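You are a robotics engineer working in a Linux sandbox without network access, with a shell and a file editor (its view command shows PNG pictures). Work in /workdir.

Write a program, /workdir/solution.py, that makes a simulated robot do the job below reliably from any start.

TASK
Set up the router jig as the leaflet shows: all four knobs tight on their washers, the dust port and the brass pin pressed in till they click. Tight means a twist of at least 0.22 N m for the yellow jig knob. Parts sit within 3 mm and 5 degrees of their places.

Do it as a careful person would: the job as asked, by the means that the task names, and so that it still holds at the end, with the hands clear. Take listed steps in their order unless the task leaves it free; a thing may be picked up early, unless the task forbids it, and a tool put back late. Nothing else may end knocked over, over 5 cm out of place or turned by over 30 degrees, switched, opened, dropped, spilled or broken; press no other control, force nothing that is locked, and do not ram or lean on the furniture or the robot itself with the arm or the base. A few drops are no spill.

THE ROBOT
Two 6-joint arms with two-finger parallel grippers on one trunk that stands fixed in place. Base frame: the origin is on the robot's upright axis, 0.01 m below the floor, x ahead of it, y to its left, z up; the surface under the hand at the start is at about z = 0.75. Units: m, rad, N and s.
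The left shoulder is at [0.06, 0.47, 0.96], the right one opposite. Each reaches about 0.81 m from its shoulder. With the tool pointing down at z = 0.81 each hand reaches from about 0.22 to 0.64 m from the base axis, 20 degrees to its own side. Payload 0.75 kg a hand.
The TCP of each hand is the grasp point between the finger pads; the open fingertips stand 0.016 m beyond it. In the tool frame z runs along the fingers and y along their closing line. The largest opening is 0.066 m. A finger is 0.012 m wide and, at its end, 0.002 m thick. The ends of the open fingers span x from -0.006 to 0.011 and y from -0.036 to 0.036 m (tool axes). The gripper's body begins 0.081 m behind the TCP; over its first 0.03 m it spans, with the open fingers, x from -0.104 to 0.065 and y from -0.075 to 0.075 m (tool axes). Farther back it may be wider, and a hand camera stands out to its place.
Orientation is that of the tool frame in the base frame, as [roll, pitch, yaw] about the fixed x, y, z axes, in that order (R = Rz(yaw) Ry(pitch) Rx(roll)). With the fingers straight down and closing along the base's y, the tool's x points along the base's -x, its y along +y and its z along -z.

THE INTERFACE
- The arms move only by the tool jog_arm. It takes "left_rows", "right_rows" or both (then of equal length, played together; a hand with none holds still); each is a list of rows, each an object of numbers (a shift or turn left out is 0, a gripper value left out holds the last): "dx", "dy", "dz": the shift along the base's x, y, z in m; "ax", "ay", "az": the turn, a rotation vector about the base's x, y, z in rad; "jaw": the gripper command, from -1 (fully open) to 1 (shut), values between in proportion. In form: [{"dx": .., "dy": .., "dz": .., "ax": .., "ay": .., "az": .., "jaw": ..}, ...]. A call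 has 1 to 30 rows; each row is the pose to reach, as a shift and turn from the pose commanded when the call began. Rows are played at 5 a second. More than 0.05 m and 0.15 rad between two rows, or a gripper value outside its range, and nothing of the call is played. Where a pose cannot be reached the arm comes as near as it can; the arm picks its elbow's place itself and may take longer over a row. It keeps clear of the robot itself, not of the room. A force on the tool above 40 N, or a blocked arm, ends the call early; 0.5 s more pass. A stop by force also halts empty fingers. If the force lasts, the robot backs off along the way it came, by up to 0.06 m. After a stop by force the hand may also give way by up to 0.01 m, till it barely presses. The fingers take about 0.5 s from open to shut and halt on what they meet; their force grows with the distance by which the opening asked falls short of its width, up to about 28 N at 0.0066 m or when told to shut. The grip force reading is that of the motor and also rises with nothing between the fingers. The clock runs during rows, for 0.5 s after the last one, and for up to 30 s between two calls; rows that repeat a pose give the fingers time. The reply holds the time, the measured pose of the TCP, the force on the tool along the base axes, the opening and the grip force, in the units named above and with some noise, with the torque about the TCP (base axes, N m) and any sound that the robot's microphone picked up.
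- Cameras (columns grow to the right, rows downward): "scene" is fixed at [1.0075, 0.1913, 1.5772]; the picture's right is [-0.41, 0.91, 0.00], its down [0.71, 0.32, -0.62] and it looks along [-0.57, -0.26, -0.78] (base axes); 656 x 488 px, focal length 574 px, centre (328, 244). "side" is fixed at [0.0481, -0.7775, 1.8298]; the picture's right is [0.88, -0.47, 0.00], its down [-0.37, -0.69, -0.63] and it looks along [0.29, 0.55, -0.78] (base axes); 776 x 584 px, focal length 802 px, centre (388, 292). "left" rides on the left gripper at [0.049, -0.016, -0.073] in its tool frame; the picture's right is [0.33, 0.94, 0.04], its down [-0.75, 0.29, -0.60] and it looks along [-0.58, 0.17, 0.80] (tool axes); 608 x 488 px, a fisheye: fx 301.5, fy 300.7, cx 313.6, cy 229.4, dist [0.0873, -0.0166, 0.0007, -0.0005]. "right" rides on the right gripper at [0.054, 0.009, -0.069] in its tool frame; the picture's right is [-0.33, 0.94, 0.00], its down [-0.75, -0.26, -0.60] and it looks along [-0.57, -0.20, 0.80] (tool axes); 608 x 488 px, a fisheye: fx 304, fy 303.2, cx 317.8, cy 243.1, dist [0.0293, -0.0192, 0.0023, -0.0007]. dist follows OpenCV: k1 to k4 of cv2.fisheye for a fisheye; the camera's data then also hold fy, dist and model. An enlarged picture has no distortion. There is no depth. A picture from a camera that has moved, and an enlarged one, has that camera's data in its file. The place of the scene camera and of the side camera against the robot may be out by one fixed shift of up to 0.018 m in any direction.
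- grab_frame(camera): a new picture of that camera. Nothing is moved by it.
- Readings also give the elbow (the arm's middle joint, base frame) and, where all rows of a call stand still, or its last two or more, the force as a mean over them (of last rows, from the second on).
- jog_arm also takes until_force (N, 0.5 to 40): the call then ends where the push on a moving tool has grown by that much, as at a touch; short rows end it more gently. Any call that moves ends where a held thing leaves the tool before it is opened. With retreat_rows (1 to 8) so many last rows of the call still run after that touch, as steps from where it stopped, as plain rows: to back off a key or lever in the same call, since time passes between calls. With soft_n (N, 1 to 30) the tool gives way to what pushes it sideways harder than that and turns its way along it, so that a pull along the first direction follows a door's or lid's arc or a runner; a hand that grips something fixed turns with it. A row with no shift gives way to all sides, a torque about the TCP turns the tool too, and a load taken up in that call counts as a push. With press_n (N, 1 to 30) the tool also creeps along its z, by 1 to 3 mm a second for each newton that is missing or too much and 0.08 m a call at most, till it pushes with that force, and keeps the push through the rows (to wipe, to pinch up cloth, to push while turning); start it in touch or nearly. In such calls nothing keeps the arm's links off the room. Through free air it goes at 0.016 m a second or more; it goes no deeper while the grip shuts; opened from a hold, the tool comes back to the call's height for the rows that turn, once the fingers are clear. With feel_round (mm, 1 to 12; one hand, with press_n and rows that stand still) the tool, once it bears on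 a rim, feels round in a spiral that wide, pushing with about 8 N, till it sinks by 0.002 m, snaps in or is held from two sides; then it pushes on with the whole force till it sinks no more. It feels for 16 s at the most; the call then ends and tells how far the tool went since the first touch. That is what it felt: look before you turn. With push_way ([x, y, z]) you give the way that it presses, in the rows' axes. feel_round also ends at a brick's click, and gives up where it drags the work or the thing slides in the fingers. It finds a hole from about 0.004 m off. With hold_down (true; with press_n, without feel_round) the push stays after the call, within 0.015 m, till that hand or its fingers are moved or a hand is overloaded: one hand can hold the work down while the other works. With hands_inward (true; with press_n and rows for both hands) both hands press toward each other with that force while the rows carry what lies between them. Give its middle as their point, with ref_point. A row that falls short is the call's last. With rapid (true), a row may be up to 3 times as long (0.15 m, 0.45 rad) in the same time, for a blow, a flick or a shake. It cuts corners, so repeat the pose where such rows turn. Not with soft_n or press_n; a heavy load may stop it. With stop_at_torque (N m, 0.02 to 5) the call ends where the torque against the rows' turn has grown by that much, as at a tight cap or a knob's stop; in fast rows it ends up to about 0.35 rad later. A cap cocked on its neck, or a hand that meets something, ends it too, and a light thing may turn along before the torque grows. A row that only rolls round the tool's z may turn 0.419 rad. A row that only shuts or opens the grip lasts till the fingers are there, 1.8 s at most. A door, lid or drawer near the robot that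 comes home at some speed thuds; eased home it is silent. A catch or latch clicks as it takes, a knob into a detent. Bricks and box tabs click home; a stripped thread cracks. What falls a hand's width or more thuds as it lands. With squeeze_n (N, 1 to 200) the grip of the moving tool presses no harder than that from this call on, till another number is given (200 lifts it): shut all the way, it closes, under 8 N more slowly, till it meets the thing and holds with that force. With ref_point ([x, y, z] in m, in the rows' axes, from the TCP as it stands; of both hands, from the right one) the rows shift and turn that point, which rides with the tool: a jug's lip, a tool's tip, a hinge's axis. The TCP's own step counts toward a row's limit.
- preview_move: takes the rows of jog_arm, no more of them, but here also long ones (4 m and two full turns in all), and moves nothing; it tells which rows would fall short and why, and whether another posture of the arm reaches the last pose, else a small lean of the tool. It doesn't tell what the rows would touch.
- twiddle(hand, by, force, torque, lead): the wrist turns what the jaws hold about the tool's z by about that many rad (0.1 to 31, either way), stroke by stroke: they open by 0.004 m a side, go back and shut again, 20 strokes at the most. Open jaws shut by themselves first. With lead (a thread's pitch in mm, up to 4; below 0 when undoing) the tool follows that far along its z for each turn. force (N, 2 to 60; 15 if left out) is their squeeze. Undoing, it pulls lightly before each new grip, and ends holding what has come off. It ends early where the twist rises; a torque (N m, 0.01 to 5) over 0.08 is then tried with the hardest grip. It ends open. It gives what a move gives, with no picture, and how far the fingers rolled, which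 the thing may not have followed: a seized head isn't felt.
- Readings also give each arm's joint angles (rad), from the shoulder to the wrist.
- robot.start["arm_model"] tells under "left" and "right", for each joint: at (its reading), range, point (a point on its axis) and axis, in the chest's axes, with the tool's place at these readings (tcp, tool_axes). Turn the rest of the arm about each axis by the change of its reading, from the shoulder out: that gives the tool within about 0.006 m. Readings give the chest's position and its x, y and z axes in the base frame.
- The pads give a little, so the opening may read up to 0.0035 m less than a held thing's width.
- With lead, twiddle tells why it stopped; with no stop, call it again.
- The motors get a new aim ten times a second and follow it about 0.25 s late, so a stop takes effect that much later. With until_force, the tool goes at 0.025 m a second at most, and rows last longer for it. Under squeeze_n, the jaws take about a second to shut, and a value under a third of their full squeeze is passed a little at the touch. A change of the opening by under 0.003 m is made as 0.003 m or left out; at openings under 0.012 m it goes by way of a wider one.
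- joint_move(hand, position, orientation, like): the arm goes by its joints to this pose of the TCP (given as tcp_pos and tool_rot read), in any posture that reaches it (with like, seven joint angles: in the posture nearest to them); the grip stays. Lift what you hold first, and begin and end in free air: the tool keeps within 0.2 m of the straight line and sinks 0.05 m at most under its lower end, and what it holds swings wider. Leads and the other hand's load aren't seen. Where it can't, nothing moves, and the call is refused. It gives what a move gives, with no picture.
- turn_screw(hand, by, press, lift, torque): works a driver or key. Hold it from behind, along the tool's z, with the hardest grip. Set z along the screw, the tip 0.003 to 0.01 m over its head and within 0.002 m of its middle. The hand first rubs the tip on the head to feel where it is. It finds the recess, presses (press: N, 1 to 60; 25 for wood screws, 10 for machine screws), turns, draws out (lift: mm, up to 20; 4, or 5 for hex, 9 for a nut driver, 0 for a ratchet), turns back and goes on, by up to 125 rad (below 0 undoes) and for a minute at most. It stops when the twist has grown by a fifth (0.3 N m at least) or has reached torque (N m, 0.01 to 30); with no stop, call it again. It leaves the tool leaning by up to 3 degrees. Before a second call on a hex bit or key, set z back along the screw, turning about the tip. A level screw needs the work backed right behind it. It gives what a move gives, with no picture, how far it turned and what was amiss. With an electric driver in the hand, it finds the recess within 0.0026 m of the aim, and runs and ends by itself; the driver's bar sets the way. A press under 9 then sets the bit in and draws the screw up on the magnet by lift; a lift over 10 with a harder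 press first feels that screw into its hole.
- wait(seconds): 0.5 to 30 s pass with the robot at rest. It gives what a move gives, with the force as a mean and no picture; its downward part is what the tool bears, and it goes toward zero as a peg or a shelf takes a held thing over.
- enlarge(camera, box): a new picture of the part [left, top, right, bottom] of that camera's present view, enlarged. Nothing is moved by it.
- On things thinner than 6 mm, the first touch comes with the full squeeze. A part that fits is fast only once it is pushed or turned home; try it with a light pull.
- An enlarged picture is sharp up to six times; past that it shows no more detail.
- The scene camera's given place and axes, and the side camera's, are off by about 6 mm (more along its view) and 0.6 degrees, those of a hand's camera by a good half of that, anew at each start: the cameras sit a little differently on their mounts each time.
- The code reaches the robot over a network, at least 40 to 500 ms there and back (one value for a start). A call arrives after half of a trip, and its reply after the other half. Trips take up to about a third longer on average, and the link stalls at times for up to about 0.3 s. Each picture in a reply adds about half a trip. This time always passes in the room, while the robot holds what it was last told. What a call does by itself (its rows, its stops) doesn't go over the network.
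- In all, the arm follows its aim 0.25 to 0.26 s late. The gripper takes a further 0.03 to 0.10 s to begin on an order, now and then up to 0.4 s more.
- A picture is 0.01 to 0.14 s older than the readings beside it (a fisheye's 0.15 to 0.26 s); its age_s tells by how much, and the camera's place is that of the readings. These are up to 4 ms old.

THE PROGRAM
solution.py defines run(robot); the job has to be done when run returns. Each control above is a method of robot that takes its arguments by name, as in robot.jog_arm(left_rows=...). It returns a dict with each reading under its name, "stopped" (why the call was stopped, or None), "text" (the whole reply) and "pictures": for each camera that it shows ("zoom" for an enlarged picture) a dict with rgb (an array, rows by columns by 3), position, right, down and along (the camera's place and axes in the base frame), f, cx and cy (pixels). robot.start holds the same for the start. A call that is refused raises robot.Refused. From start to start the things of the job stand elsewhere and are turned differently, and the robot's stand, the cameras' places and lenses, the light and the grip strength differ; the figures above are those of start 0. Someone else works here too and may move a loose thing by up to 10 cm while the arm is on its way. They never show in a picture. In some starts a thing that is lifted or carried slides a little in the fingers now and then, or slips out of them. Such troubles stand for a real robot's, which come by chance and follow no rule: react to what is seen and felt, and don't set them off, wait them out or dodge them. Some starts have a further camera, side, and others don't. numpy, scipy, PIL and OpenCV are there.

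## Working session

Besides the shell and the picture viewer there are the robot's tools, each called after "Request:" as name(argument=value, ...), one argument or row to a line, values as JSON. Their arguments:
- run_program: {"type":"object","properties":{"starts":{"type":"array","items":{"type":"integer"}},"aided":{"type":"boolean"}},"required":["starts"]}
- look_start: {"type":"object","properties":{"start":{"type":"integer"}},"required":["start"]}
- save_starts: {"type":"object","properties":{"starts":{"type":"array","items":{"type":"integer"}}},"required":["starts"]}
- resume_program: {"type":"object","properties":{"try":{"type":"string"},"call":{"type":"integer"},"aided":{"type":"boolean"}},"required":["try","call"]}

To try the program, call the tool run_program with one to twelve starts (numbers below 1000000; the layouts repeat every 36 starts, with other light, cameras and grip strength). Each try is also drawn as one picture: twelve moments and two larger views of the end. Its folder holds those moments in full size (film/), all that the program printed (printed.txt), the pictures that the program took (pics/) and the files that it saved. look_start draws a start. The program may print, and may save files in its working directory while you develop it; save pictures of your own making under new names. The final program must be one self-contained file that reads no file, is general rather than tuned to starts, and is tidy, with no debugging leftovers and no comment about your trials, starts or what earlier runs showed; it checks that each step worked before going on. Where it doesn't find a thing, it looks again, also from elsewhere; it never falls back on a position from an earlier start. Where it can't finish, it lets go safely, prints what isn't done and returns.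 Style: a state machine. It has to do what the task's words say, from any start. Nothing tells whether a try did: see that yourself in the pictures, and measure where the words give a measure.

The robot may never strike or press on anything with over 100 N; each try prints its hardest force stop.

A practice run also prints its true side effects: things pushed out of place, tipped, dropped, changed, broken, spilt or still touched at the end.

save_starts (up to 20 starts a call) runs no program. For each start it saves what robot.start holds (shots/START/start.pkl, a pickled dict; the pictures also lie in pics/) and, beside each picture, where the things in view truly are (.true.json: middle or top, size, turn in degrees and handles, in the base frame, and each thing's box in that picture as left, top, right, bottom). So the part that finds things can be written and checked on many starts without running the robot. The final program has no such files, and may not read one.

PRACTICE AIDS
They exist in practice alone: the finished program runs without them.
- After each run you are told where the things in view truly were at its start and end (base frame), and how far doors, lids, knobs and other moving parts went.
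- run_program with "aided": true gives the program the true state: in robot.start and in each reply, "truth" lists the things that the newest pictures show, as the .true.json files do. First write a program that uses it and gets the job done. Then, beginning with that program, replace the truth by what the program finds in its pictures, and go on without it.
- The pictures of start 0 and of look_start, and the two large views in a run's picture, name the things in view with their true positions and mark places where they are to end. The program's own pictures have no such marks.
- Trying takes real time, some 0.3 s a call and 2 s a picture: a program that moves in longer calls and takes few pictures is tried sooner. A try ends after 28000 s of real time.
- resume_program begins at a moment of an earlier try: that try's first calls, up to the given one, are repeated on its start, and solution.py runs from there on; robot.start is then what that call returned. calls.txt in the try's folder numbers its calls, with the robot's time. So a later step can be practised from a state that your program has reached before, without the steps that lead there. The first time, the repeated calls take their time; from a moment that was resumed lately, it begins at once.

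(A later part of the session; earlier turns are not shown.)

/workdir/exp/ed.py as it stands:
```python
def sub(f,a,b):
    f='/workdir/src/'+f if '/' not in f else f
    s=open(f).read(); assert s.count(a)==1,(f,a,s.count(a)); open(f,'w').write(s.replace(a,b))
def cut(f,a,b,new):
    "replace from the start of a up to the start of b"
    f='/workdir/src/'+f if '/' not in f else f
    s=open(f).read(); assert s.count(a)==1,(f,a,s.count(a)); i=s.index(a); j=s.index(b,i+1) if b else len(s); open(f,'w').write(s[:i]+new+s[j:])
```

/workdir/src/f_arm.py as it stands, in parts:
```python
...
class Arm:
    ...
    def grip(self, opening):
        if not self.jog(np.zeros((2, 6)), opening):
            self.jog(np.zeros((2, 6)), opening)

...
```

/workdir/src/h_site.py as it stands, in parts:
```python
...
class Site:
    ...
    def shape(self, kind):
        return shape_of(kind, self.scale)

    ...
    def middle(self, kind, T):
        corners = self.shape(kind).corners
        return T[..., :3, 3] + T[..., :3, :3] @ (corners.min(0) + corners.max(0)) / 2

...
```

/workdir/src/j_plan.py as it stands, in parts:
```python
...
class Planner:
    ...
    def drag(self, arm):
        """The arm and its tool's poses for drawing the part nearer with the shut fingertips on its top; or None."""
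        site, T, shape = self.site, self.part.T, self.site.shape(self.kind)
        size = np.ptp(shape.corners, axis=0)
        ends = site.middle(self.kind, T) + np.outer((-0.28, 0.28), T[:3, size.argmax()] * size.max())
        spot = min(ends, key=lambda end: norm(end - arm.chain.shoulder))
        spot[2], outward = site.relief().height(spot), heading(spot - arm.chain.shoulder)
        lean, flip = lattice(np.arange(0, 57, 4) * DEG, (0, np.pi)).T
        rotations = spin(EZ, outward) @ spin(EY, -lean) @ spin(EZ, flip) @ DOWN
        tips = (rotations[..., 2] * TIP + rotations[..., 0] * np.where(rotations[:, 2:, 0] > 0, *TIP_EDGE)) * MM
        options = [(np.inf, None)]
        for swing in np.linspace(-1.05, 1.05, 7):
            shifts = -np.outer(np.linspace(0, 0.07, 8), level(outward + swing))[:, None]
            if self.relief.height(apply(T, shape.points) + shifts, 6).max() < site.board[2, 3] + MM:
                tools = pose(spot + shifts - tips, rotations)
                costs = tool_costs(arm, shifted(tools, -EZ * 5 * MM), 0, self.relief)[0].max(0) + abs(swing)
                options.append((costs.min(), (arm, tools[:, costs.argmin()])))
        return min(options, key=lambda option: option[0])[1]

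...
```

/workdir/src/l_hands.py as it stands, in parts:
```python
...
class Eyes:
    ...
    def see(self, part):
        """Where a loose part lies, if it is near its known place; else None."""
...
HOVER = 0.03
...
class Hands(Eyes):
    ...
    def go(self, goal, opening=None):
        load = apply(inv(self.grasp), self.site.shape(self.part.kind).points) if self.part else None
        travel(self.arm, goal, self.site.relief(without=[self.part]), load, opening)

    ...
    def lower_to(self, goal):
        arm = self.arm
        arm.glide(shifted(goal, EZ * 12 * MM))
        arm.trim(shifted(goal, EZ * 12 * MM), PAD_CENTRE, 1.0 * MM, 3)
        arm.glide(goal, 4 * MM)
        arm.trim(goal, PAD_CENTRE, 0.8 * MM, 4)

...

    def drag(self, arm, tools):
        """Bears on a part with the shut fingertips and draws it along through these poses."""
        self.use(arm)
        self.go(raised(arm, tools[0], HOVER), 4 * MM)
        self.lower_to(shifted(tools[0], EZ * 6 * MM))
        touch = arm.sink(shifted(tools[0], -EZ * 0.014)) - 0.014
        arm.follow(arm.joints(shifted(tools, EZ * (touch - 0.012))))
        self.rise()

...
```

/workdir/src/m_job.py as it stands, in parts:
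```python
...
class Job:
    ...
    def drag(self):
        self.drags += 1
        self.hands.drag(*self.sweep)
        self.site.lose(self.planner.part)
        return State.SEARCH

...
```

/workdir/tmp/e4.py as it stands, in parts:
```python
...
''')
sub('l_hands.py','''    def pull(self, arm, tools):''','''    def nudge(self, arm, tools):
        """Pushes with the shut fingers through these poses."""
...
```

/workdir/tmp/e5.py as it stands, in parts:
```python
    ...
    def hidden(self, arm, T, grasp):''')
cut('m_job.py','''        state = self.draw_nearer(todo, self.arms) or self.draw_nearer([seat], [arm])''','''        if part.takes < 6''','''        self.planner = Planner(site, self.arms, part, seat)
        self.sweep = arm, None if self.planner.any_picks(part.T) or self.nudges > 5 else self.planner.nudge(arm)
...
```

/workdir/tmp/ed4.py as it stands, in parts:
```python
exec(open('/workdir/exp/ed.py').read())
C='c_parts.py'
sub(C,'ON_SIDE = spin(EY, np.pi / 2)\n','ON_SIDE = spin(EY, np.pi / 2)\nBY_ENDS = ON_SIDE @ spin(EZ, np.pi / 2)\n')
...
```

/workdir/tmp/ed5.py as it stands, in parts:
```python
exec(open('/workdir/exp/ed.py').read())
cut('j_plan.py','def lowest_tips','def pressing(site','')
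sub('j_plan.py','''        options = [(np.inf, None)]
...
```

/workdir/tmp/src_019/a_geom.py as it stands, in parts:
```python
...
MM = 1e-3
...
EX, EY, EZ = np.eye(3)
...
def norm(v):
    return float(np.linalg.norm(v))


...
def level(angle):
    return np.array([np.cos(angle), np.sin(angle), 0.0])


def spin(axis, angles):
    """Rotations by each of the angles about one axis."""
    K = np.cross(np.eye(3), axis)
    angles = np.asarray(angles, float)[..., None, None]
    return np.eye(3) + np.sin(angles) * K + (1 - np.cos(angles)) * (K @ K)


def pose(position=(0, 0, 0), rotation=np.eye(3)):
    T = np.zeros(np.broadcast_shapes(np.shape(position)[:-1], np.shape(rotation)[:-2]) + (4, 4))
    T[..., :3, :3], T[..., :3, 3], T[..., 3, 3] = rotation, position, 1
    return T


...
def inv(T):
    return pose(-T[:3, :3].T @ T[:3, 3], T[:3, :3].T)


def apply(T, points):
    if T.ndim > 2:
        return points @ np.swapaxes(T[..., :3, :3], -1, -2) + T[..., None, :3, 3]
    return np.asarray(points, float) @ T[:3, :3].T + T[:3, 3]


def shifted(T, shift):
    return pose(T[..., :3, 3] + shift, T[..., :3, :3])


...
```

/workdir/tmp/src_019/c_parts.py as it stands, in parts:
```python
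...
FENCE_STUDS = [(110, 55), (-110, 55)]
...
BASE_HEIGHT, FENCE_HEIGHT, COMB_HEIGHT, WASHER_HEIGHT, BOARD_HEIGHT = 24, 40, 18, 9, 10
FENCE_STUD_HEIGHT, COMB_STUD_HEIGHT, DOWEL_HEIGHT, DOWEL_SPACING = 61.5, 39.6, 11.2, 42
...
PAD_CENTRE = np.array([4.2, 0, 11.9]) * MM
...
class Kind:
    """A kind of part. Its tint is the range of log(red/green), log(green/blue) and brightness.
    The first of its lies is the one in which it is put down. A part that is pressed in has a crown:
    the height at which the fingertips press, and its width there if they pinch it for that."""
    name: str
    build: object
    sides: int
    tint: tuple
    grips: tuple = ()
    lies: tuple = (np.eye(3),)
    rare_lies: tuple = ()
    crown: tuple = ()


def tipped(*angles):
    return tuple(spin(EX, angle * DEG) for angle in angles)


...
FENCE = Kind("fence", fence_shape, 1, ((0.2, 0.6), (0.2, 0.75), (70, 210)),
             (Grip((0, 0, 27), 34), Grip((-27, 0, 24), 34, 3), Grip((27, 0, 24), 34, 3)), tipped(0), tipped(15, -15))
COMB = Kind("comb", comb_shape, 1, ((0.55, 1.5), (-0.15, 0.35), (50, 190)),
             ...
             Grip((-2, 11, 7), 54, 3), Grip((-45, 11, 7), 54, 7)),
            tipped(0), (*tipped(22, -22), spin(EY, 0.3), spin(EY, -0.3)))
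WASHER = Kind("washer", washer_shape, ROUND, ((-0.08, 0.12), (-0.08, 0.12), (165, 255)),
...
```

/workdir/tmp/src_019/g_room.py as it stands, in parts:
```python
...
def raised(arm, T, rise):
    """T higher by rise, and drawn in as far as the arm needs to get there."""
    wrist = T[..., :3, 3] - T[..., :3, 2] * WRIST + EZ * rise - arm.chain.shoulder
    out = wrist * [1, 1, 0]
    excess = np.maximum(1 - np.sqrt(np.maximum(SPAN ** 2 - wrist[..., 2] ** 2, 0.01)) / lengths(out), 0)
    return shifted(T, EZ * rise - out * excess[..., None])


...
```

```bash
cd /workdir && cat src/f_arm.py; cat exp/x.py exp/skip.py
```

```text
# ---------------------------------------------------------------- one arm

class Setback(Exception):
    """A step that did not come out as planned."""


def camera_pose(picture):
    u, _, vt = np.linalg.svd(np.c_[picture["right"], picture["down"], picture["along"]])
    return pose(picture["position"], u @ vt)


class Arm:
    """Moves an arm to true poses, allowing for its joints' offsets and friction."""

    def __init__(self, robot, name):
        self.robot, self.name = robot, name
        start = robot.start
        self.chain = Chain(np.add(start["chest position"], start["arm_model"][name]["point"][1]))
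        self.lens = start["pictures"][name]
        self.clicks = 0
        self.note(start)
        self.rated_mount = inv(self.chain.tool(self.reading)) @ camera_pose(self.lens)
        self.errors = np.zeros(12)
        self.aim, self.ways = None, np.zeros(6)
        self.opening = WIDEST

    def note(self, reply):
        self.reply = reply
        self.reading = np.delete(reply[self.name + "_joint angles"], 2)
        self.width = reply[self.name + "_grip_width"]
        self.twist = -self.chain.tool(self.reading)[:3, 2] @ reply[self.name + "_moment"]
        self.clicks += bool(re.search("heard:.*(snap|click)", reply["text"]))

    @property
    def offsets(self):
        return self.errors[:6]

    @property
    def mount(self):
        return moved(self.rated_mount, self.errors[6:])

    @property
    def tool(self):
        return self.chain.tool(self.reading + self.offsets)

    @property
    def wound(self):
        """How far the last joint is turned clockwise, as seen along the tool."""
        return self.chain.side * self.reading[5]

    def joints(self, T):
        """The joint readings at which the tool truly is at T."""
        return self.chain.joints(T) - self.offsets

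    def reaches(self, T, margin=0.0):
        q = self.joints(T)
        return ((q > LOWEST + margin) & (q < HIGHEST - margin)).all(-1)

    # ------------------------------------------------------------ moving

    def lag(self, q, ways):
        """How far the aim has to lead each joint when it turns these ways."""
        lever = norm((self.chain.tool(q)[:3, 3] - self.chain.shoulder)[:2])
        rising = np.array([2.5, 1 - 15 * lever, 2, 2.5, 3, 4]) * MM
        falling = np.array([-2.5, -10 - 65 * lever, -11.5, -2.5, -5.5, -2]) * MM
        return (rising + falling) / 2 + ways * (rising - falling) / 2

    def resume(self):
        """Gives the arm a known aim again, where it stands."""
        self.aim, self.ways = self.reading + self.lag(self.reading, 0), np.zeros(6)
        self.anchor()

    def anchor(self):
        """Gives the aim as a whole, since the robot's sum of many steps strays from it."""
        T = self.chain.tool(self.aim)
        angles = Rotation.from_matrix(T[:3, :3]).as_euler("xyz")
        with contextlib.suppress(self.robot.Refused):
            self.note(self.robot.joint_move(hand=self.name, position=T[:3, 3].tolist(), orientation=angles.tolist(),
                                            like=np.insert(self.aim, 2, 0).tolist()))

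    def jog(self, steps, opening=None, **options):
        """Plays steps from the present aim; tells whether all of them were played."""
        rows = [dict(zip(("dx", "dy", "dz", "ax", "ay", "az"), map(float, step))) for step in steps]
        if opening is not None:
            self.opening = float(np.clip(opening, 0, WIDEST))
            rows[0]["jaw"] = 1 - 2 * self.opening / WIDEST
        self.note(self.robot.jog_arm(**{self.name + "_rows": rows}, **options))
        whole = not self.reply["stopped"] and "out of reach" not in self.reply["text"]
        if "press_n" in options or not whole:
            self.aim = None
        return whole

    def play(self, aims, opening=None):
        if np.isnan(aims).any():
            raise Setback(f"the {self.name} arm doesn't reach that far")
        rows, before = [], self.aim
        for aim in aims:
            step = step_between(self.chain.tool(before), self.chain.tool(aim))
            count = int(max(norm(step[:3]) / 0.044, norm(step[3:]) / 0.135)) + 1
            rows += list(np.linspace(before, aim, count + 1)[1:])
            before = aim
        for batch in np.array_split(np.array(rows), (len(rows) + 21) // 22):
            origin = self.chain.tool(self.aim)
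            if not self.jog([step_between(origin, T) for T in self.chain.tool(batch)], opening):
                raise Setback(f"the {self.name} arm's move ended early: {self.reply['stopped'] or 'out of reach'}")
            self.aim, opening = batch[-1], None

    def follow(self, path, opening=None):
        """Takes the joints through these readings."""
        if self.aim is None:
            self.resume()
        aims, before, ways = [], self.reading, self.ways
        idle = np.abs(np.array(path) - before).max(0) < 0.6 * ENCODER
        surplus = np.clip(self.aim - before - self.lag(before, ways), -0.008, 0.008)
        for q in path:
            now = np.where(idle | (q == before), ways, np.sign(q - before))
            surplus = np.where(now == ways, surplus * np.exp(-np.abs(q - before) / 0.3), 0)
            aims.append(np.where(idle, self.aim, q + self.lag(q, now) + surplus))
            before, ways = q, now
        self.play(aims + aims[-1:], opening)
        self.ways = ways

    def line_to(self, goal, stride, least=0):
        """The joint readings along a straight line from here."""
        step = step_between(self.tool, goal)
        count = int(max(norm(step[:3]) / stride, norm(step[3:]) / 0.1, least)) + 1
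        path = self.joints(np.array([moved(self.tool, step * k / count) for k in range(1, count + 1)]))
        if not ((path > LOWEST - RESERVE) & (path < HIGHEST + RESERVE)).all():
            raise Setback(f"the {self.name} arm can't follow a straight line there")
        return path

    def glide(self, goal, stride=0.012, opening=None):
        self.follow(self.line_to(goal, stride), opening)

    def wiggle(self, goal, radius):
        """Moves along a straight line while the wrist swings the tips in small circles."""
        path = self.line_to(goal, 1.1 * MM, 7)
        angles = np.arange(len(path) - 1) * np.pi / 2.5
        levers = WRIST * np.array([max(np.sin(self.reading[4]), 0.5), 1])
        path[:-1, 3:5] += np.c_[np.cos(angles), np.sin(angles)] * radius / levers
        self.follow(path)

    def ease(self, goal):
        """Wiggles up or down to the goal in short stages, never forcing; tells whether it got there."""
        start = self.tool
        stages = int(abs((goal - start)[2, 3]) / 0.011) + 1
        for height in np.linspace((start - goal)[2, 3], 0, stages + 1)[1:]:
            for radius in (1.0 * MM, 2.2 * MM):
                self.wiggle(shifted(goal, EZ * height), radius)
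                behind = ((self.tool - goal)[2, 3] - height) * np.sign((start - goal)[2, 3])
                if behind < 2.5 * MM:
                    break
            else:
                return False
        return True

    def trim(self, goal, point, tolerance=0.5 * MM, tries=3):
        """Brings a point of the tool to its goal, across the vertical by the wrist, which is finest."""
        for _ in range(tries):
            here = apply(self.tool, point)
            miss = np.r_[apply(goal, point) - here, step_between(self.tool, goal)[3:]]
            if norm(miss[:2]) < tolerance and abs(miss[2]) < 2 * tolerance and norm(miss[3:]) < 25 * tolerance:
                return
            J = self.chain.jacobian(self.reading + self.offsets, here)
            change = self.joints(goal) - self.reading
            if np.isnan(change).any():
                return
            change[:3] *= np.abs(change[:3]) > 1.6 * ENCODER
            weights = np.array([1, 1, 0.3, 0.03, 0.03, 0.1])
            change[3:] += np.linalg.lstsq(J[:, 3:] * weights[:, None], (miss - J @ change) * weights, rcond=None)[0]
            self.follow([self.reading + change])

    def haul(self, tools):
        """Drags a load through these poses, leading it by as much as the joints give."""
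        path = self.joints(tools)
        ways, strain = np.sign(path[-1] - self.reading), np.zeros(6)
        for k in range(len(path) + 4):
            q = path[min(k, len(path) - 1)]
            self.play([q + self.lag(q, ways) + strain] * 2)
            strain = np.clip(strain + 0.5 * (q - self.reading), -0.12, 0.12)
            if k >= len(path) - 1 and norm((self.tool - tools[-1])[:3, 3]) < 4 * MM:
                break
        self.relax()

    def sink(self, goal):
        """Lowers the tool toward the goal till something bears it; gives the height that is left."""
        for height in np.arange((self.tool - goal)[2, 3], 0, -7 * MM)[1:].tolist() + [0]:
            self.glide(shifted(goal, EZ * height), 3 * MM)
            if (self.tool - goal)[2, 3] > height + 5 * MM:
                break
        return (self.tool - goal)[2, 3]

    def push(self, line, point, force):
        """Presses straight down with a point of the tool, on the vertical through its place at the pose line."""
        T = shifted(line, EZ * min((apply(self.tool, point) - apply(line, point))[2], 2 * MM))
        q = self.joints(T)
        torques = -force * self.chain.jacobian(q + self.offsets, apply(T, point))[2]
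        self.play([q + self.lag(q, self.ways) + torques / STIFFNESS] * 2)

    def relax(self):
        """Stops pushing on whatever the tool touches."""
        if self.aim is None:
            self.resume()
        self.play([self.reading + self.lag(self.reading, 0)])
        self.ways = np.zeros(6)

    def roll(self, angle, pace, **options):
        """Turns the last joint alone, clockwise as seen along the tool; tells whether it went all the way."""
        if self.aim is None:
            self.resume()
        angles = np.linspace(0, angle, int(abs(angle) / pace) + 2)[1:]
        if not self.jog(np.outer(angles, np.r_[0, 0, 0, self.chain.tool(self.aim)[:3, 2]]), **options):
            return False
        self.aim[5] += self.chain.side * angle
        return True

    def grip(self, opening):
        if not self.jog(np.zeros((2, 6)), opening):
            self.jog(np.zeros((2, 6)), opening)

    # ------------------------------------------------------------ looking

    def pixels(self, points):
        """Where points in the camera's frame fall in its fisheye picture."""
        lens, across = self.lens, lengths(points[..., :2]) + 1e-9
        angle = np.arctan2(across, points[..., 2])
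        bent = angle * np.polyval(np.r_[lens["dist"][::-1], 1], np.minimum(angle, 1.3) ** 2)
        return points[..., :2] * (bent / across)[..., None] * [lens["f"], lens["fy"]] + [lens["cx"], lens["cy"]]

    @property
    def field(self):
        """The corners of the part of the picture that is used."""
        return np.array([[self.lens["cx"] - 240, 0], [self.lens["cx"] + 240, self.lens["cy"] + 170]])

    def look(self, points=None, pad=0.0):
        """An undistorted picture of these points and the room within pad of them, or of everything."""
        low, high = self.field
        if points is not None:
            seen = apply(inv(self.tool @ self.mount), points)
            spots, border = self.pixels(seen), 6 + pad / lengths(seen).min() * self.lens["f"]
            middle, half = (spots.max(0) + spots.min(0)) / 2, np.maximum(np.ptp(spots, axis=0) / 2 + border, 40)
            low, high = np.clip(middle - half, low, high - 60), np.clip(middle + half, low + 60, high)
        reply = self.robot.enlarge(camera=self.name, box=[int(v) for v in (*low, *high)])
        return self.view(reply["pictures"]["zoom"], self.reading, self.width)

    def view(self, picture, reading, width):
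        tool = self.chain.tool(reading + self.offsets)
        view = View(picture, tool @ self.mount, finger_shape(width).solids.at(tool, 0.7 * MM))
        view.source = self, picture, reading, width
        return view


class Calibration:
    """Finds the joints' offsets, the cameras' mounts and the jig's size from pictures of the base."""

    def __init__(self, arms):
        self.arms = arms
        self.scale = 0.96
        self.sightings = {arm: [] for arm in arms}
        self.mounts = {}
        self.place = None

    def see_fingers(self, arm, views):
        views = [View(view.source[1], arm.rated_mount) for view in views]
        shape, prior = finger_shape(WIDEST), doubt(3 * MM, 0.004)
        starts = [locate(shape, [np.eye(4)], view, prior, 9 * MM).T for view in views]
        fit = best_of([refine(shape, T, views, prior, 7, anchor=np.eye(4)) for T in starts])
        if fit.support > 0.4:
            self.mounts[arm] = inv(fit.T) @ arm.rated_mount

    def see_base(self, view, guess):
        shape, prior = shape_of(BASE, self.scale), doubt(0.02, 0.1)
        fit = refine(shape, locate(shape, [guess], view, prior, 0.05).T, [view], prior, 12)
        arm, _, reading, _ = view.source
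        self.place = np.r_[guess[:3, 3], heading(guess[:, 0])]
        if fit.support > 0.7:
            seen = inv(view.T) @ fit.T
            self.sightings[arm].append((reading, seen[:3, 3] / self.scale, seen[:3, :3]))

    def solve(self):
        """Sets the arms' errors and the scale, and gives the base's pose."""
        if min(map(len, self.sightings.values())) < 5:
            raise Setback("too few pictures show the base clearly")
        spreads = np.r_[np.full(6, 0.05), np.full(3, 3.5 * MM), np.full(3, 0.006)]
        groups = [[np.array(column) for column in zip(*self.sightings[arm])] for arm in self.arms]

        def misses(x):
            scale, place = x[0], x[1:5]
            out = [[(scale - 0.96) / 0.04]]
            for arm, errors, (readings, positions, rotations) in zip(self.arms, x[5:].reshape(2, -1), groups):
                mount = moved(arm.rated_mount, errors[6:])
                out.append(errors / spreads)
                if arm in self.mounts:
                    tips = [pose(-PAD_CENTRE) @ M for M in (mount, self.mounts[arm])]
                    out.append(step_between(np.eye(4), tips[0] @ inv(tips[1])) / np.repeat([0.25 * MM, 0.005], 3))
                seen = arm.chain.tool(readings + errors[:6]) @ mount @ pose(positions * scale, rotations)
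                turns = seen[:, :3, :3] @ spin(EZ, -place[3])
                turns = (turns - np.swapaxes(turns, 1, 2))[:, [2, 0, 1], [1, 2, 0]] / 2
                out += [(seen[:, :3, 3] - place[:3]).ravel() / (0.5 * MM), turns.ravel() / 0.003]
            return np.concatenate(out)

        x = np.concatenate([[self.scale], self.place] + [arm.errors for arm in self.arms])
        x = least_squares(misses, x, loss="soft_l1", f_scale=2.5, x_scale=0.01, max_nfev=40).x
        x = least_squares(misses, x, loss="cauchy", f_scale=2.5, x_scale=0.01, max_nfev=20).x
        if np.median(np.abs(misses(x))) > 3:
            raise Setback("the pictures of the base don't agree")
        for arm, errors in zip(self.arms, x[5:].reshape(2, -1)):
            arm.errors = errors
        self.scale = float(x[0])
        return flat(x[1:4], x[4])



# ---- dev wrapper: logs to log.txt / pickles, overlays to seeNNN.jpg
import pickle, os, time, traceback, builtins
np.set_printoptions(suppress=True,precision=1,linewidth=170)
_LOG=open('log.txt','w',buffering=1); CALLS=[]; VIEWS=[]; CAL={}; NPIC=[0]; NCALL=[0]; _T0=time.time()
def log(*a): builtins.print(*a,file=_LOG)
def print(*a):
    log('>>',*a)
    if 'in its place.' not in str(a[0]) and a not in SAID: builtins.print(*[str(x)[:110].replace('Setback in ','') for x in a]); SAID.add(a)
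SAID=set()
def pack(v):
    a,p,q,w=v.source
    return (a.name,{**p,'rgb':cv2.imencode('.jpg',p['rgb'],[1,95])[1]},q,w)
def overlay(view,shape,T,hiding):
    NPIC[0]+=1; img=view.rgb.copy()
    for u in view.project(apply(T,visible_outline(shape,T,view,8,hiding)[0])): cv2.circle(img,(int(u[0]*16),int(u[1]*16)),16,(255,0,255),-1,cv2.LINE_AA,4)
    cv2.imwrite(f'see{NPIC[0]:03d}.jpg',img[...,::-1],[1,70]); return NPIC[0]
def after(owner,name):
    def deco(fn):
        old=getattr(owner,name) if owner else globals()[name]
        def new(*a,**k):
            r=old(*a,**k); fn(r,*a,**k); return r
        setattr(owner,name,new) if owner else globals().__setitem__(name,new)
    return deco
JOB=[None]
def kname(shape): return next((k.name for k in PARTS if JOB[0].site.shape(k) is shape),'jig')
@after(None,'match')
def _(fit,shape,guesses,view,prior,radius,hiding):
    n=overlay(view,shape,fit.T,hiding); d=step_between(guesses[0],fit.T)*1e3
    log(f'   #{n} {kname(shape)} sup={fit.support:.2f}/{fit.weakest:.2f} n={fit.points} d={d[:3]} {d[3:].round()}')
    if fit.support<.68: VIEWS.append(('match',pack(view),n,kname(shape),guesses,fit.T,hiding.planes))
@after(None,'tint_match')
def _(r,kind,shape,T,view,hiding):
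    n=overlay(view,shape,T,hiding); f=refine(shape,T,[view],ON_TABLE,3,hiding); VIEWS.append(('identify',pack(view),n,kind.name,T,hiding.planes))
    log(f'   #{n} id {kind.name} sup={f.support:.2f} tint={r:.2f} at={T[:3,3]*1e3} tilt={tilt_of(T)/DEG:.0f} h={JOB[0].site.grounded(kind,T,view.eye)[1]*1e3:.1f}')
@after(Eyes,'identify')
def _(r,self,kind,T): log('     ->',round(r[0],2))
@after(None,'candidates')
def _(r,kind,shape,view,centre,*a):
    if not hasattr(view,'logged'): view.logged=1; VIEWS.append(('scan',pack(view),centre))
    if kind is not BASE: log('   cand',len(VIEWS),kind.name,[round(float(s),2) for s,_ in r])
@after(Eyes,'gauge')
def _(r,self,seat): log('    offset',r*1e3,'tilt',round(tilt_of(self.held_pose)*1e3),'F',self.arm.reply[self.arm.name+'_wrist_force'])
LASTFITS=[]
@after(None,'refine')
def _(r,shape,T,views,prior,reach=12,hiding=None,anchor=None):
    if prior is ON_GUIDE: LASTFITS.append((r,shape,views[0],hiding))
@after(Eyes,'inspect')
def _(r,self,seat):
    f,shape,view,hiding=max(LASTFITS,key=lambda x:x[0].support); n=overlay(view,shape,f.T,hiding)
    log(f'   #{n} inspect',r is not None,f'sup={f.support:.2f} n={f.points}',self.offset(seat,f.T)*1e3,'tilt',round(tilt_of(f.T)*1e3))
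    if f.support<.68: VIEWS.append(('inspect',pack(view),n,seat.kind.name,self.base,seat.spot,hiding.planes))
    LASTFITS.clear()
@after(Calibration,'solve')
def _(r,self):
    log('cal',self.scale,r[:3,3]*1e3,heading(r[:,0])/DEG,[len(s) for s in self.sightings.values()],len(self.mounts),*[a.errors*1e3 for a in self.arms])
    CAL.update(scale=self.scale,base=r,errors=[a.errors for a in self.arms],sightings=list(self.sightings.values()),mounts=[self.mounts.get(a) for a in self.arms])
@after(None,'find_board')
def _(r,*a): log('board',round(r.support,2),r.T[:3,3]*1e3,heading(r.T[:,0])/DEG); CAL['board']=r.T
@after(Arm,'trim')
def _(r,self,goal,point,tol=0,tries=0):
    if tries>3: log('    trim',(apply(self.tool,point)-apply(goal,point))*1e3,step_between(goal,self.tool)[3:].round(3)*1e3,'call',NCALL[0])
@after(Arm,'jog')
def _(r,self,steps,opening=None,**o):
    R=self.reply; n=self.name; extra=[l for l in R['text'].split('\n') if not l.startswith(('left_','right_','chest','clock','left joints','right joints','stops so far'))]
    CALLS.append((NCALL[0],n,None if self.aim is None else self.aim.copy(),np.array(steps[-1]),self.reading,R[n+'_wrist_force'],R[n+'_moment'],self.width,o,extra))
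    if o or not r or opening==0 or 'heard' in R['text']: log(f'    jog{NCALL[0]}',o or '',f'q6={self.reading[5]:.2f} w={self.width*1e3:.1f} g={R[n+"_grasp_force"]}','F',R[n+'_wrist_force'],'M',R[n+'_moment'],extra)
SPOT=[0]; _ph=Hands.push_home
def _ph2(self,line,point): SPOT[0]=apply(line,point); return _ph(self,line,point)
Hands.push_home=_ph2
@after(Arm,'push')
def _(r,self,line,point,force): log('    push',force,'F',self.reply[self.name+'_wrist_force'],'bias',(apply(line,point)-SPOT[0])[:2]*1e3,'tip',(apply(self.tool,point)-SPOT[0])*1e3,'lean',round(angle_between(line[:3,2],-EZ)/DEG))
@after(Hands,'pull')
def _(r,self,arm,tools): log('    base now',place_of(self.site.base)*[1e3,1e3,1/DEG])
@after(Mover,'plan')
def _(r,self): log('    mover from',self.start*[1e3,1e3,1/DEG],[(p.seat.spot[:2],(p.places[-1]*[1e3,1e3,1/DEG]).round().tolist()) for p in r[0]],[p.kind.name for p in r[1]])
@after(Job,'plan')
def _(r,self,parts,seat=None,**k):
    m=self.move; log('    plan',parts[0].kind.name,'seat' if seat else 'park',*([m.arm.name,round(m.cost,1),'at',m.T[:3,3]*1e3,'lean',round(angle_between((m.T@m.grasp)[:3,2],-EZ)/DEG),'open',round(m.opening*1e3)] if r else ['NONE']))
@after(Planner,'destination')
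def _(r,self,arm,grasp,*a,**k): log('    dest',*([r[2],r[0][:3,3]*1e3,'lean',round(angle_between((r[0]@grasp)[:3,2],-EZ)/DEG),'cam',round((r[0]@grasp)[2,0],1)] if r else ['NONE']))
def _state(name):
    old=getattr(Job,name)
    def new(self):
        log(f'{name.upper()} {self.seat.kind.name if self.seat else ""} call={NCALL[0]} real={time.time()-_T0:.0f} cpu={time.process_time():.0f}')
        snapshot(self,name)
        try: r=old(self)
        except (Setback,self.robot.Refused): raise
        except Exception as e:
            log(traceback.format_exc()); raise Setback('CRASH '+repr(e))
        return State.FINISH if STOP(self,name) and r is not State.END else r
    setattr(Job,name,new)
for _s in State:
    if _s is not State.END: _state(_s.name.lower())
class _P(pickle.Pickler):
    def persistent_id(s,o):
        if isinstance(o,Kind): return 'g:'+next(k for k,v in globals().items() if v is o)
        if isinstance(o,type) and globals().get(o.__name__) is o: return 'g:'+o.__name__
        if isinstance(o,_Count): return 'robot'
        if isinstance(o,type) and o.__name__=='Refused': return 'g:Setback'
class _U(pickle.Unpickler):
    def persistent_load(s,p): return s.robot if p=='robot' else globals()[p[2:]]
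import gzip
def snapshot(job,name):
    for a in job.arms: a.reply={k:v for k,v in a.reply.items() if k not in('pictures','truth')}; a.lens={**a.lens,'rgb':None}
    with gzip.open(f'state{NCALL[0]}.pkl','wb',1) as f: _P(f).dump((job,name,CAL,START[0]))
class Timeout(BaseException): pass
LIMIT=3600; START=[None]; RESUME=None
def STOP(job,name): return False
class _Count:
    def __init__(s,r): s.r=r
    def __getattr__(s,n):
        v=getattr(s.r,n)
        if n in('start','Refused'): return v
        if time.time()-_T0>LIMIT: raise Timeout()
        NCALL[0]+=1; return v
def MAIN(job,name): job.run(State[name.upper()])
def run(robot):
    if RESUME:
        u=_U(gzip.open(f'/workdir/runs/{RESUME[0]}/state{RESUME[1]}.pkl')); u.robot=_Count(robot); JOB[0],name,cal,START[0]=u.load(); CAL.update(cal); NCALL[0]=RESUME[1]
        JOB[0].__dict__.setdefault('drags',0)
    else:
        st=START[0]={k:v for k,v in robot.start.items() if k!='truth'}; st['pictures']={k:{**p,'rgb':None} for k,p in st['pictures'].items()}
        JOB[0],name=Job(_Count(robot)),'calibrate'
    try: MAIN(JOB[0],name)
    except Timeout: print('TIMEOUT')
    finally:
        pickle.dump(dict(calls=CALLS,views=VIEWS,start=START[0],**CAL),open('log.pkl','wb'))
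        builtins.print(f'real {time.time()-_T0:.0f} cpu {time.process_time():.0f}')

# dev: skip seats
S_=int(os.getcwd().split('start')[-1])
ONLY={}
@after(Job,'calibrate')
def _(r,self):
    if S_ in ONLY:
        for k,s in enumerate(self.site.seats): s.done=k not in ONLY[S_]
@after(Job,'recover')
def _(r,self):
    if self.seat and self.seat.setbacks>5 and not self.hands.part:
        print('SKIP',self.seat.kind.name); gone=[self.seat]
        for s in self.site.seats:
            if s is self.seat or s.under in gone: s.done=True; gone.append(s)
```

```bash
cd /workdir && cat exp/ed.py && cat src/h_site.py src/g_room.py
```

```text
def sub(f,a,b):
    f='/workdir/src/'+f if '/' not in f else f
    s=open(f).read(); assert s.count(a)==1,(f,a,s.count(a)); open(f,'w').write(s.replace(a,b))
def cut(f,a,b,new):
    "replace from the start of a up to the start of b"
    f='/workdir/src/'+f if '/' not in f else f
    s=open(f).read(); assert s.count(a)==1,(f,a,s.count(a)); i=s.index(a); j=s.index(b,i+1) if b else len(s); open(f,'w').write(s[:i]+new+s[j:])

# ---------------------------------------------------------------- what is known of the table

def backdrop(front, points=np.zeros((0, 3))):
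    """A stepped slope that stands for the leaflet and all else behind the front line and these points."""
    clouds = []
    for y in np.arange(-0.75, 0.75, 0.03):
        foot = np.max(points[:, 0] + 0.02 - 0.3 * np.maximum(np.abs(points[:, 1] - y) - 0.05, 0),
                      initial=front[0, 3] + 0.045 + (front[1, 3] - y) * front[1, 0])
        for z in (0.02, 0.05, 0.09, 0.13, 0.18, 0.23, 0.29):
            clouds.append(lattice((foot + 0.5 * (z - 0.02), 1.1), (y - 0.016, y + 0.016), (front[2, 3] + z,)))
    return clouds


def flanks(front, points):
    """Steps that stand for the furniture beyond the table's two ends, and beyond these points."""
    clouds = []
    for side in (1, -1):
        end = np.max(side * apply(inv(front), points)[:, 1] + 0.035, initial=0.555)
        clouds += [apply(front, lattice((-0.6, 0.4), (side * (end + step), side), (z,))) for step, z in ((0, 0.075), (0.04, 0.12))]
    return clouds


class Site:
    """Where the board, the base and the parts are believed to be."""

    def __init__(self, scale, board, base):
        self.scale, self.board, self.base = scale, board, base
        self.unit = scale * MM
        self.seats = seats_in_order()
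        self.loose = []
        self.lost = None
        self.trodden = np.zeros((0, 3))
        self.jigs = {}
        self.tread(BASE, base)

    @property
    def table(self):
        return self.board[2, 3] - BOARD_HEIGHT * self.unit

    def shape(self, kind):
        return shape_of(kind, self.scale)

    def goal(self, seat):
        return self.base @ pose(np.array(seat.spot) * self.unit)

    def middle(self, kind, T):
        corners = self.shape(kind).corners
        return T[..., :3, 3] + T[..., :3, :3] @ (corners.min(0) + corners.max(0)) / 2

    def foot(self, kind, T):
        """The point under a thing's middle at the level on which it rests."""
        lowest = apply(T, self.shape(kind).corners)[..., 2:].min(-2)
        return self.middle(kind, T) * [1, 1, 0] + lowest * EZ

    def is_on_guide(self, kind, T):
        return any(seat.kind is kind and norm((self.goal(seat) - T)[:2, 3]) < 6 * MM for seat in self.seats)

    def is_beyond_board(self, T):
        return T[0, 3] > self.board[0, 3] and abs(apply(inv(self.board), T[:3, 3])[1]) > 215 * self.unit

    def missing(self, kind):
        """How many parts of this kind are neither on the jig nor known to lie anywhere."""
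        return sum(s.kind is kind and not s.part for s in self.seats) - sum(p.kind is kind for p in self.loose)

    def tread(self, kind, T):
        """Notes that the room where this thing stands is not part of the backdrop."""
        self.trodden = np.r_[self.trodden, apply(T, self.shape(kind).corners)]

    def set_base(self, T):
        self.base = flat(np.r_[T[:2, 3], self.base[2, 3]], heading(T[:, 0]))

    @property
    def mounted(self):
        """The seats whose parts are down on the base, but for the knobs, which may be turned any way."""
        return tuple(seat for seat in self.seats if seat.part and seat.done and seat.kind is not KNOB)

    def jig(self):
        """The shape of the base with what is mounted on it."""
        if self.mounted not in self.jigs:
            self.jigs[self.mounted] = base_shape(self.scale)
            for seat in self.mounted:
                self.jigs[self.mounted].include(self.shape(seat.kind), seat.spot, 0.5)
        return self.jigs[self.mounted]

    def bodies(self, without=()):
        """The kind and the pose of everything on the board."""
        bodies = [(part.kind, part.T) for part in self.loose if part not in without]
        if BASE not in without:
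            bodies += [(BASE, self.base)]
        for seat in self.seats:
            if seat.part and seat not in without:
                bodies += [(seat.kind, self.goal(seat) @ flat((0, 0, 0), turn * DEG))
                           for turn in ((0, 30) if seat.kind is KNOB else (0,))]
        return bodies

    def solids(self, without=(), grow=MM):
        return sum((self.shape(kind).solids.at(T, grow) for kind, T in self.bodies(without)), Solids())

    def clouds(self, without=()):
        """The corners of the convex bodies of everything on the board, its holders included."""
        holders = [apply(self.board, cloud) for cloud in self.shape(BOARD).clouds[1:]]
        return holders + [apply(T, cloud) for kind, T in self.bodies(without) for cloud in self.shape(kind).clouds]

    def odds(self, variety):
        """Where a part is to be looked for: on the board, less so around it, and not where something else is."""
        def around(margin):
            return apply(self.board, slab + np.sign(slab) * [margin, margin, 0])

        slab = self.shape(BOARD).clouds[0]
        taken = [lattice((-0.2, 0.19), (-0.7, 0.7), (0.83, 0.875)), lattice((-0.2, 0.2), (-0.9, 0.9), (self.table,)),
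                 apply(self.base, ring(circle(17, BIT_HOLE), 0) * self.unit), *self.clouds([BASE] if variety else [])]
        return [(around(1), 0), (around(0.11 + 0.05 * min(variety, 2)), 0.75), (around(0.01), 1)] + [(c, 0) for c in taken]

    def add(self, kind, T):
        """Notes a part that was found, unless something known is in its place."""
        if self.missing(kind) and (self.solids().gap(apply(T, self.shape(kind).inner)) < 0).mean() < 0.15:
            self.loose.append(Part(kind, T))
            self.tread(kind, T)

    def lose(self, part):
        """Notes that a part is no longer where it was last known to be."""
        self.loose, self.lost = [other for other in self.loose if other is not part], part

    def relief(self, without=(), inset=0.0):
        slab = self.shape(BOARD).clouds[0]
        away = self.board[:3, 1] * np.sign(self.board[0, 1])
        front = flat(self.board[:3, 3] + away * slab[:, 1].max(), heading(away))
        slab = apply(self.board, slab - np.sign(slab) * [inset, inset, 0])
        surroundings = [slab, PLATFORM] + backdrop(front, self.trodden) + flanks(front, self.trodden)
        return Relief(self.table, surroundings + self.clouds(without))

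    def grounded(self, kind, T, eye, without=()):
        """T slid along the line of sight till the part rests on what is under it, and how far it had to sink."""
        points = apply(T, self.shape(kind).points)
        heights = self.relief(without, inset=4 * MM).height(points)
        gaps = points[:, 2] - np.where(heights > points[:, 2] + 7 * MM, self.table, heights)
        sight = unit(self.middle(kind, T) - eye)
        return shifted(T, sight * np.clip(gaps.min(), -7 * MM, 7 * MM) / max(-sight[2], 0.5)), gaps.min()



# ---------------------------------------------------------------- clearance, travel and viewpoints

PLATFORM = lattice((-0.2, 0.19), (-0.62, 0.62), (0.875,))
SPAN = 0.595


@functools.lru_cache(maxsize=None)
def hand_points(opening_mm):
    """Points on the gripper in groups, each with the room it needs beside and below it."""
    def outlines(levels, count):
        points = []
        for z, side in itertools.product(levels, (1, -1)):
            a, _, b, _ = finger_section(z, opening_mm * MM, side)
            points.append(lattice(np.linspace(a[0], b[0], count), (a[1], b[1]), (z,)))
        return np.concatenate(points) * MM

    body = lattice(np.linspace(-100, 62, 6), np.linspace(-70, 70, 5), (-81,))
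    back = np.r_[lattice((-100, 0, 62), (-70, 0, 70), (-111,)), lattice((-50, 50), (-50, 50), (-160, -220))]
    camera = lattice((42, 64), (-28, 0, 28), (-60,))
    return [(outlines((TIP, 12, 6, 0), 3), 2, 0.8), (outlines((-8, -16, -26, -38, -52, -66), 4), 5, 3),
            (np.r_[body, back, camera] * MM, 16, 6)]


class Relief:
    """The height of everything that stands on the table, seen from above."""

    CELL, CORNER, SIZE = 2 * MM, np.array([-0.05, -0.9]), (500, 900)

    def __init__(self, floor, clouds):
        heights = np.full(self.SIZE, floor, np.float32)
        for cloud in sorted(clouds, key=lambda c: c[:, 2].max()):
            outline = cv2.convexHull(((cloud[:, :2] - self.CORNER) / self.CELL * 8).astype(np.int32)[:, ::-1].copy())
            cv2.fillConvexPoly(heights, outline, float(cloud[:, 2].max()), shift=3)
        self.layers = {0: heights}

    def height(self, points, beside=0):
        """The greatest height within so many millimetres of each point."""
        if beside not in self.layers:
            size = 2 * round(beside * MM / self.CELL) + 1
            self.layers[beside] = cv2.dilate(self.layers[0], cv2.getStructuringElement(cv2.MORPH_ELLIPSE, (size, size)))
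        cells = np.clip(np.rint((points[..., :2] - self.CORNER) / self.CELL).astype(int), 0, np.array(self.SIZE) - 1)
        return self.layers[beside][cells[..., 0], cells[..., 1]]

    def room(self, tools, opening, load=None, wider=0):
        """How far a gripper, and its load, could sink from each of these poses."""
        groups = hand_points(round(opening / MM)) + ([] if load is None else [(load, 4, 0)])
        room = np.full(len(tools), np.inf)
        for points, beside, below in groups:
            for part in np.array_split(np.arange(len(tools)), len(tools) // 1000 + 1):
                world = apply(tools[part], points)
                spare = (world[..., 2] - self.height(world, beside + wider)).min(-1) - below * MM
                room[part] = np.minimum(room[part], spare)
        return room


def raised(arm, T, rise):
    """T higher by rise, and drawn in as far as the arm needs to get there."""
    wrist = T[..., :3, 3] - T[..., :3, 2] * WRIST + EZ * rise - arm.chain.shoulder
    out = wrist * [1, 1, 0]
    excess = np.maximum(1 - np.sqrt(np.maximum(SPAN ** 2 - wrist[..., 2] ** 2, 0.01)) / lengths(out), 0)
    return shifted(T, EZ * rise - out * excess[..., None])


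def travel(arm, goal, relief, load=None, opening=None):
    """Takes the tool to the goal over whatever lies between, and no higher than needed."""
    start, widest = arm.tool, max(arm.width, opening or 0)
    routes = []
    for rise in np.arange(0, 0.3, 0.015):
        height = min(start[2, 3], goal[2, 3]) + rise
        ends = [[raised(arm, T, h) for h in np.arange(0.015, height - T[2, 3] + 1e-6, 0.015)] for T in (start, goal)]
        up, down = (arm.joints(np.array([T] + more)) for T, more in zip((start, goal), ends))
        up[0] = arm.reading
        count = int(np.max(np.abs(down[-1] - up[-1]) / [0.02, 0.02, 0.025, 0.06, 0.06, 0.08])) + 2
        across = np.linspace(up[-1], down[-1], count)
        path = np.r_[up[:-1], across, down[-2::-1]]
        if np.isnan(path).any() or (path[:, 4] > HIGHEST[4] + 0.08).any():
            continue
        tools = arm.chain.tool(across + arm.offsets)
        away = np.minimum(*(lengths(tools[:, :2, 3] - T[:2, 3]) + 0.1 * np.abs(across - q).max(1)
                            for T, q in ((start, up[0]), (goal, down[0]))))
        near = relief.room(tools, widest, load)
        far = relief.room(tools, widest, load, wider=12) - 0.015
        routes.append((min(np.where(away < 0.015, near, far).min(), 0), -rise, np.r_[up[1:-1], across[::3], down[::-1]]))
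        if routes[-1][0] == 0:
            break
    if not routes or max(r[0] for r in routes) < -0.012:
        raise Setback(f"no free way for the {arm.name} arm")
    path = max(routes, key=lambda r: r[:2])[2]
    last = np.linspace(path[-2], path[-1], 4)[1:]
    arm.follow(np.r_[path[:-1], last], opening)
    arm.anchor()


def viewpoints(arm, targets, distances, relief, load=None):
    """Free poses from which the hand's camera faces the targets, and the share of them that each shows."""
    centre, mount = targets.mean(0), arm.mount
    outward = heading(centre - arm.chain.shoulder)
    turn, lean, swing, distance = lattice(np.arange(12) * 30 * DEG, np.array([-15, 0, 15, 30, 42]) * DEG,
                                          np.array([-20, 0, 20]) * DEG, distances).T
    rotations = spin(EZ, outward) @ spin(EX, swing) @ spin(EY, -lean) @ spin(EZ, turn) @ DOWN
    spot = mount[:3, 3] + distance[:, None] * unit([-0.3, 0, 1])
    tools = pose(centre - (rotations @ spot[..., None])[..., 0], rotations)
    tools = tools[arm.reaches(tools, 0.06) & (lengths((tools[:, :3, 3] - arm.chain.shoulder)[:, :2]) > 0.19)]
    tools = tools[relief.room(tools, WIDEST, load, wider=12) > 0.015]
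    local = (targets - tools[:, None, :3, 3]) @ tools[:, :3, :3]
    spots = arm.pixels(apply(inv(mount), local))
    shown = ((spots > arm.field[0] + 10) & (spots < arm.field[1] - 10)).all(-1)
    shown &= ~finger_shape(WIDEST).solids.hide(mount[:3, 3], local.reshape(-1, 3)).reshape(shown.shape)
    steepness = unit((tools @ mount)[:, :3, 3] - centre)[:, 2]
    return tools, shown.mean(1) * np.clip((steepness - 0.45) / 0.3, 0, 1)
```

```bash
cd /workdir && python3 - <<'E'
exec(open('/workdir/exp/ed.py').read())
sub('c_parts.py','''    crown: tuple = ()
''','''    crown: tuple = ()
    holes: tuple = ()
''')
sub('c_parts.py','''and its width there if they pinch it for that."""''','''and its width there if they pinch it for that.
    Its holes are those in its top, by which a fingertip can drag it."""''')
sub('c_parts.py','''tipped(0), tipped(15, -15))''','''tipped(0), tipped(15, -15),
             holes=tuple((x, 0, FENCE_HEIGHT) for x, _ in FENCE_STUDS))''')
sub('c_parts.py','''spin(EY, 0.3), spin(EY, -0.3)))''','''spin(EY, 0.3), spin(EY, -0.3)),
            holes=((0, 0, COMB_HEIGHT), (-DOWEL_SPACING, 0, COMB_HEIGHT)))''')
cut('j_plan.py','''        size = np.ptp(shape.corners, axis=0)''','''        spot[2], outward''','''        spots = [apply(T, np.array(hole) * site.unit) for hole in self.kind.holes] or [site.middle(self.kind, T)]
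        spot = min(spots, key=lambda spot: norm(spot - arm.chain.shoulder))
''')
sub('j_plan.py','''pose(spot + shifts - tips, rotations)''','''pose(spot + level(outward) * MM + shifts - tips, rotations)''')
sub('l_hands.py','''self.go(raised(arm, tools[0], HOVER), 4 * MM)
        self.lower_to(shifted(tools[0], EZ * 6 * MM))''','''self.go(raised(arm, tools[0], HOVER), 0.03)
        T = self.see(part)
        if T is None:
            return
        tips = apply(tools[0], PAD_CENTRE)
        tools = shifted(tools, apply(T @ inv(part.T), tips) - tips)
        arm.grip(0)
        self.lower_to(shifted(tools[0], EZ * 2 * MM))''')
sub('l_hands.py','def drag(self, arm, tools):','def drag(self, part, arm, tools):')
sub('m_job.py','self.hands.drag(*self.sweep)','self.hands.drag(self.planner.part, *self.sweep)')
E
cat > tmp/o.py <<'E'
LIMIT=900
RESUME=('019_start8',483)
def STOP(job,name): return job.site.seats[4].done
E
exp/build.sh exp/x.py exp/skip.py tmp/o.py; (exp/mk.sh 1 $(seq 0 35) > tmp/mock1.txt 2>&1 &) ; sleep 1
```

```text
2790 solution.py
```

Request:
resume_program(
  try="019_start8",
  call=483,
  aided=true,
)

```text
start 8: the program ran to its end; ended at 1056 s after 173 calls; force stops 0; side effects: none; picture: runs/022_start8/film.png
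truly, at the start (base frame, m): router jig base middle [0.536, 0.03, 0.788], turned -97.0 degrees; beech jig fence middle [0.402, 0.068, 0.766], turned 86.0 degrees; red feather comb middle [0.661, 0.091, 0.751], turned -92.0 degrees; red feather comb middle [0.46, 0.499, 0.746], turned 25.0 degrees; thick nylon washer middle [0.433, -0.213, 0.751], turned 169.0 degrees; thick nylon washer middle [0.403, -0.145, 0.751], turned 27.0 degrees; thick nylon washer middle [0.311, -0.279, 0.742], turned -118.0 degrees; thick nylon washer middle [0.314, -0.161, 0.742], turned 176.0 degrees; yellow jig knob middle [0.58, -0.274, 0.758], turned -104.0 degrees; yellow jig knob middle [0.653, -0.169, 0.749], turned -31.0 degrees; yellow jig knob middle [0.357, -0.249, 0.758], turned -34.0 degrees; yellow jig knob middle [0.503, -0.327, 0.758], turned 157.0 degrees; dust port middle [0.454, 0.268, 0.76], turned -7.0 degrees; brass starting pin middle [0.359, 0.355, 0.753], turned 51.0 degrees; router jig parts board middle [0.484, 0.043, 0.748], turned -90.0 degrees
truly, at the end (base frame, m): router jig base middle [0.421, 0.02, 0.788], turned -88.0 degrees; beech jig fence middle [0.474, 0.021, 0.79], turned -88.0 degrees; red feather comb middle [0.394, 0.088, 0.779], turned -88.0 degrees; red feather comb middle [0.398, -0.044, 0.779], turned -88.0 degrees; thick nylon washer middle [0.433, -0.213, 0.751], turned 169.0 degrees; thick nylon washer middle [0.618, -0.319, 0.751], turned -19.0 degrees; thick nylon washer middle [0.311, -0.279, 0.742], turned -118.0 degrees; thick nylon washer middle [0.314, -0.161, 0.742], turned 176.0 degrees; yellow jig knob middle [0.58, -0.274, 0.758], turned -104.0 degrees; yellow jig knob middle [0.653, -0.169, 0.749], turned -31.0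 degrees; yellow jig knob middle [0.357, -0.249, 0.758], turned -34.0 degrees; yellow jig knob middle [0.503, -0.327, 0.758], turned 157.0 degrees; dust port middle [0.477, 0.021, 0.82], turned 141.0 degrees; brass starting pin middle [0.423, 0.145, 0.781], turned 107.0 degrees
CHOOSE: as the comb seems to lie, there is no way to bring it to its place
TAKE: the comb doesn't show in the fingers
RECOVER: the left arm's move ended early: stopped in row 4 (left hand): the held thing left the too
Not done: washer, washer, washer, washer, knob, knob, knob, knob
real 299 cpu 30
```

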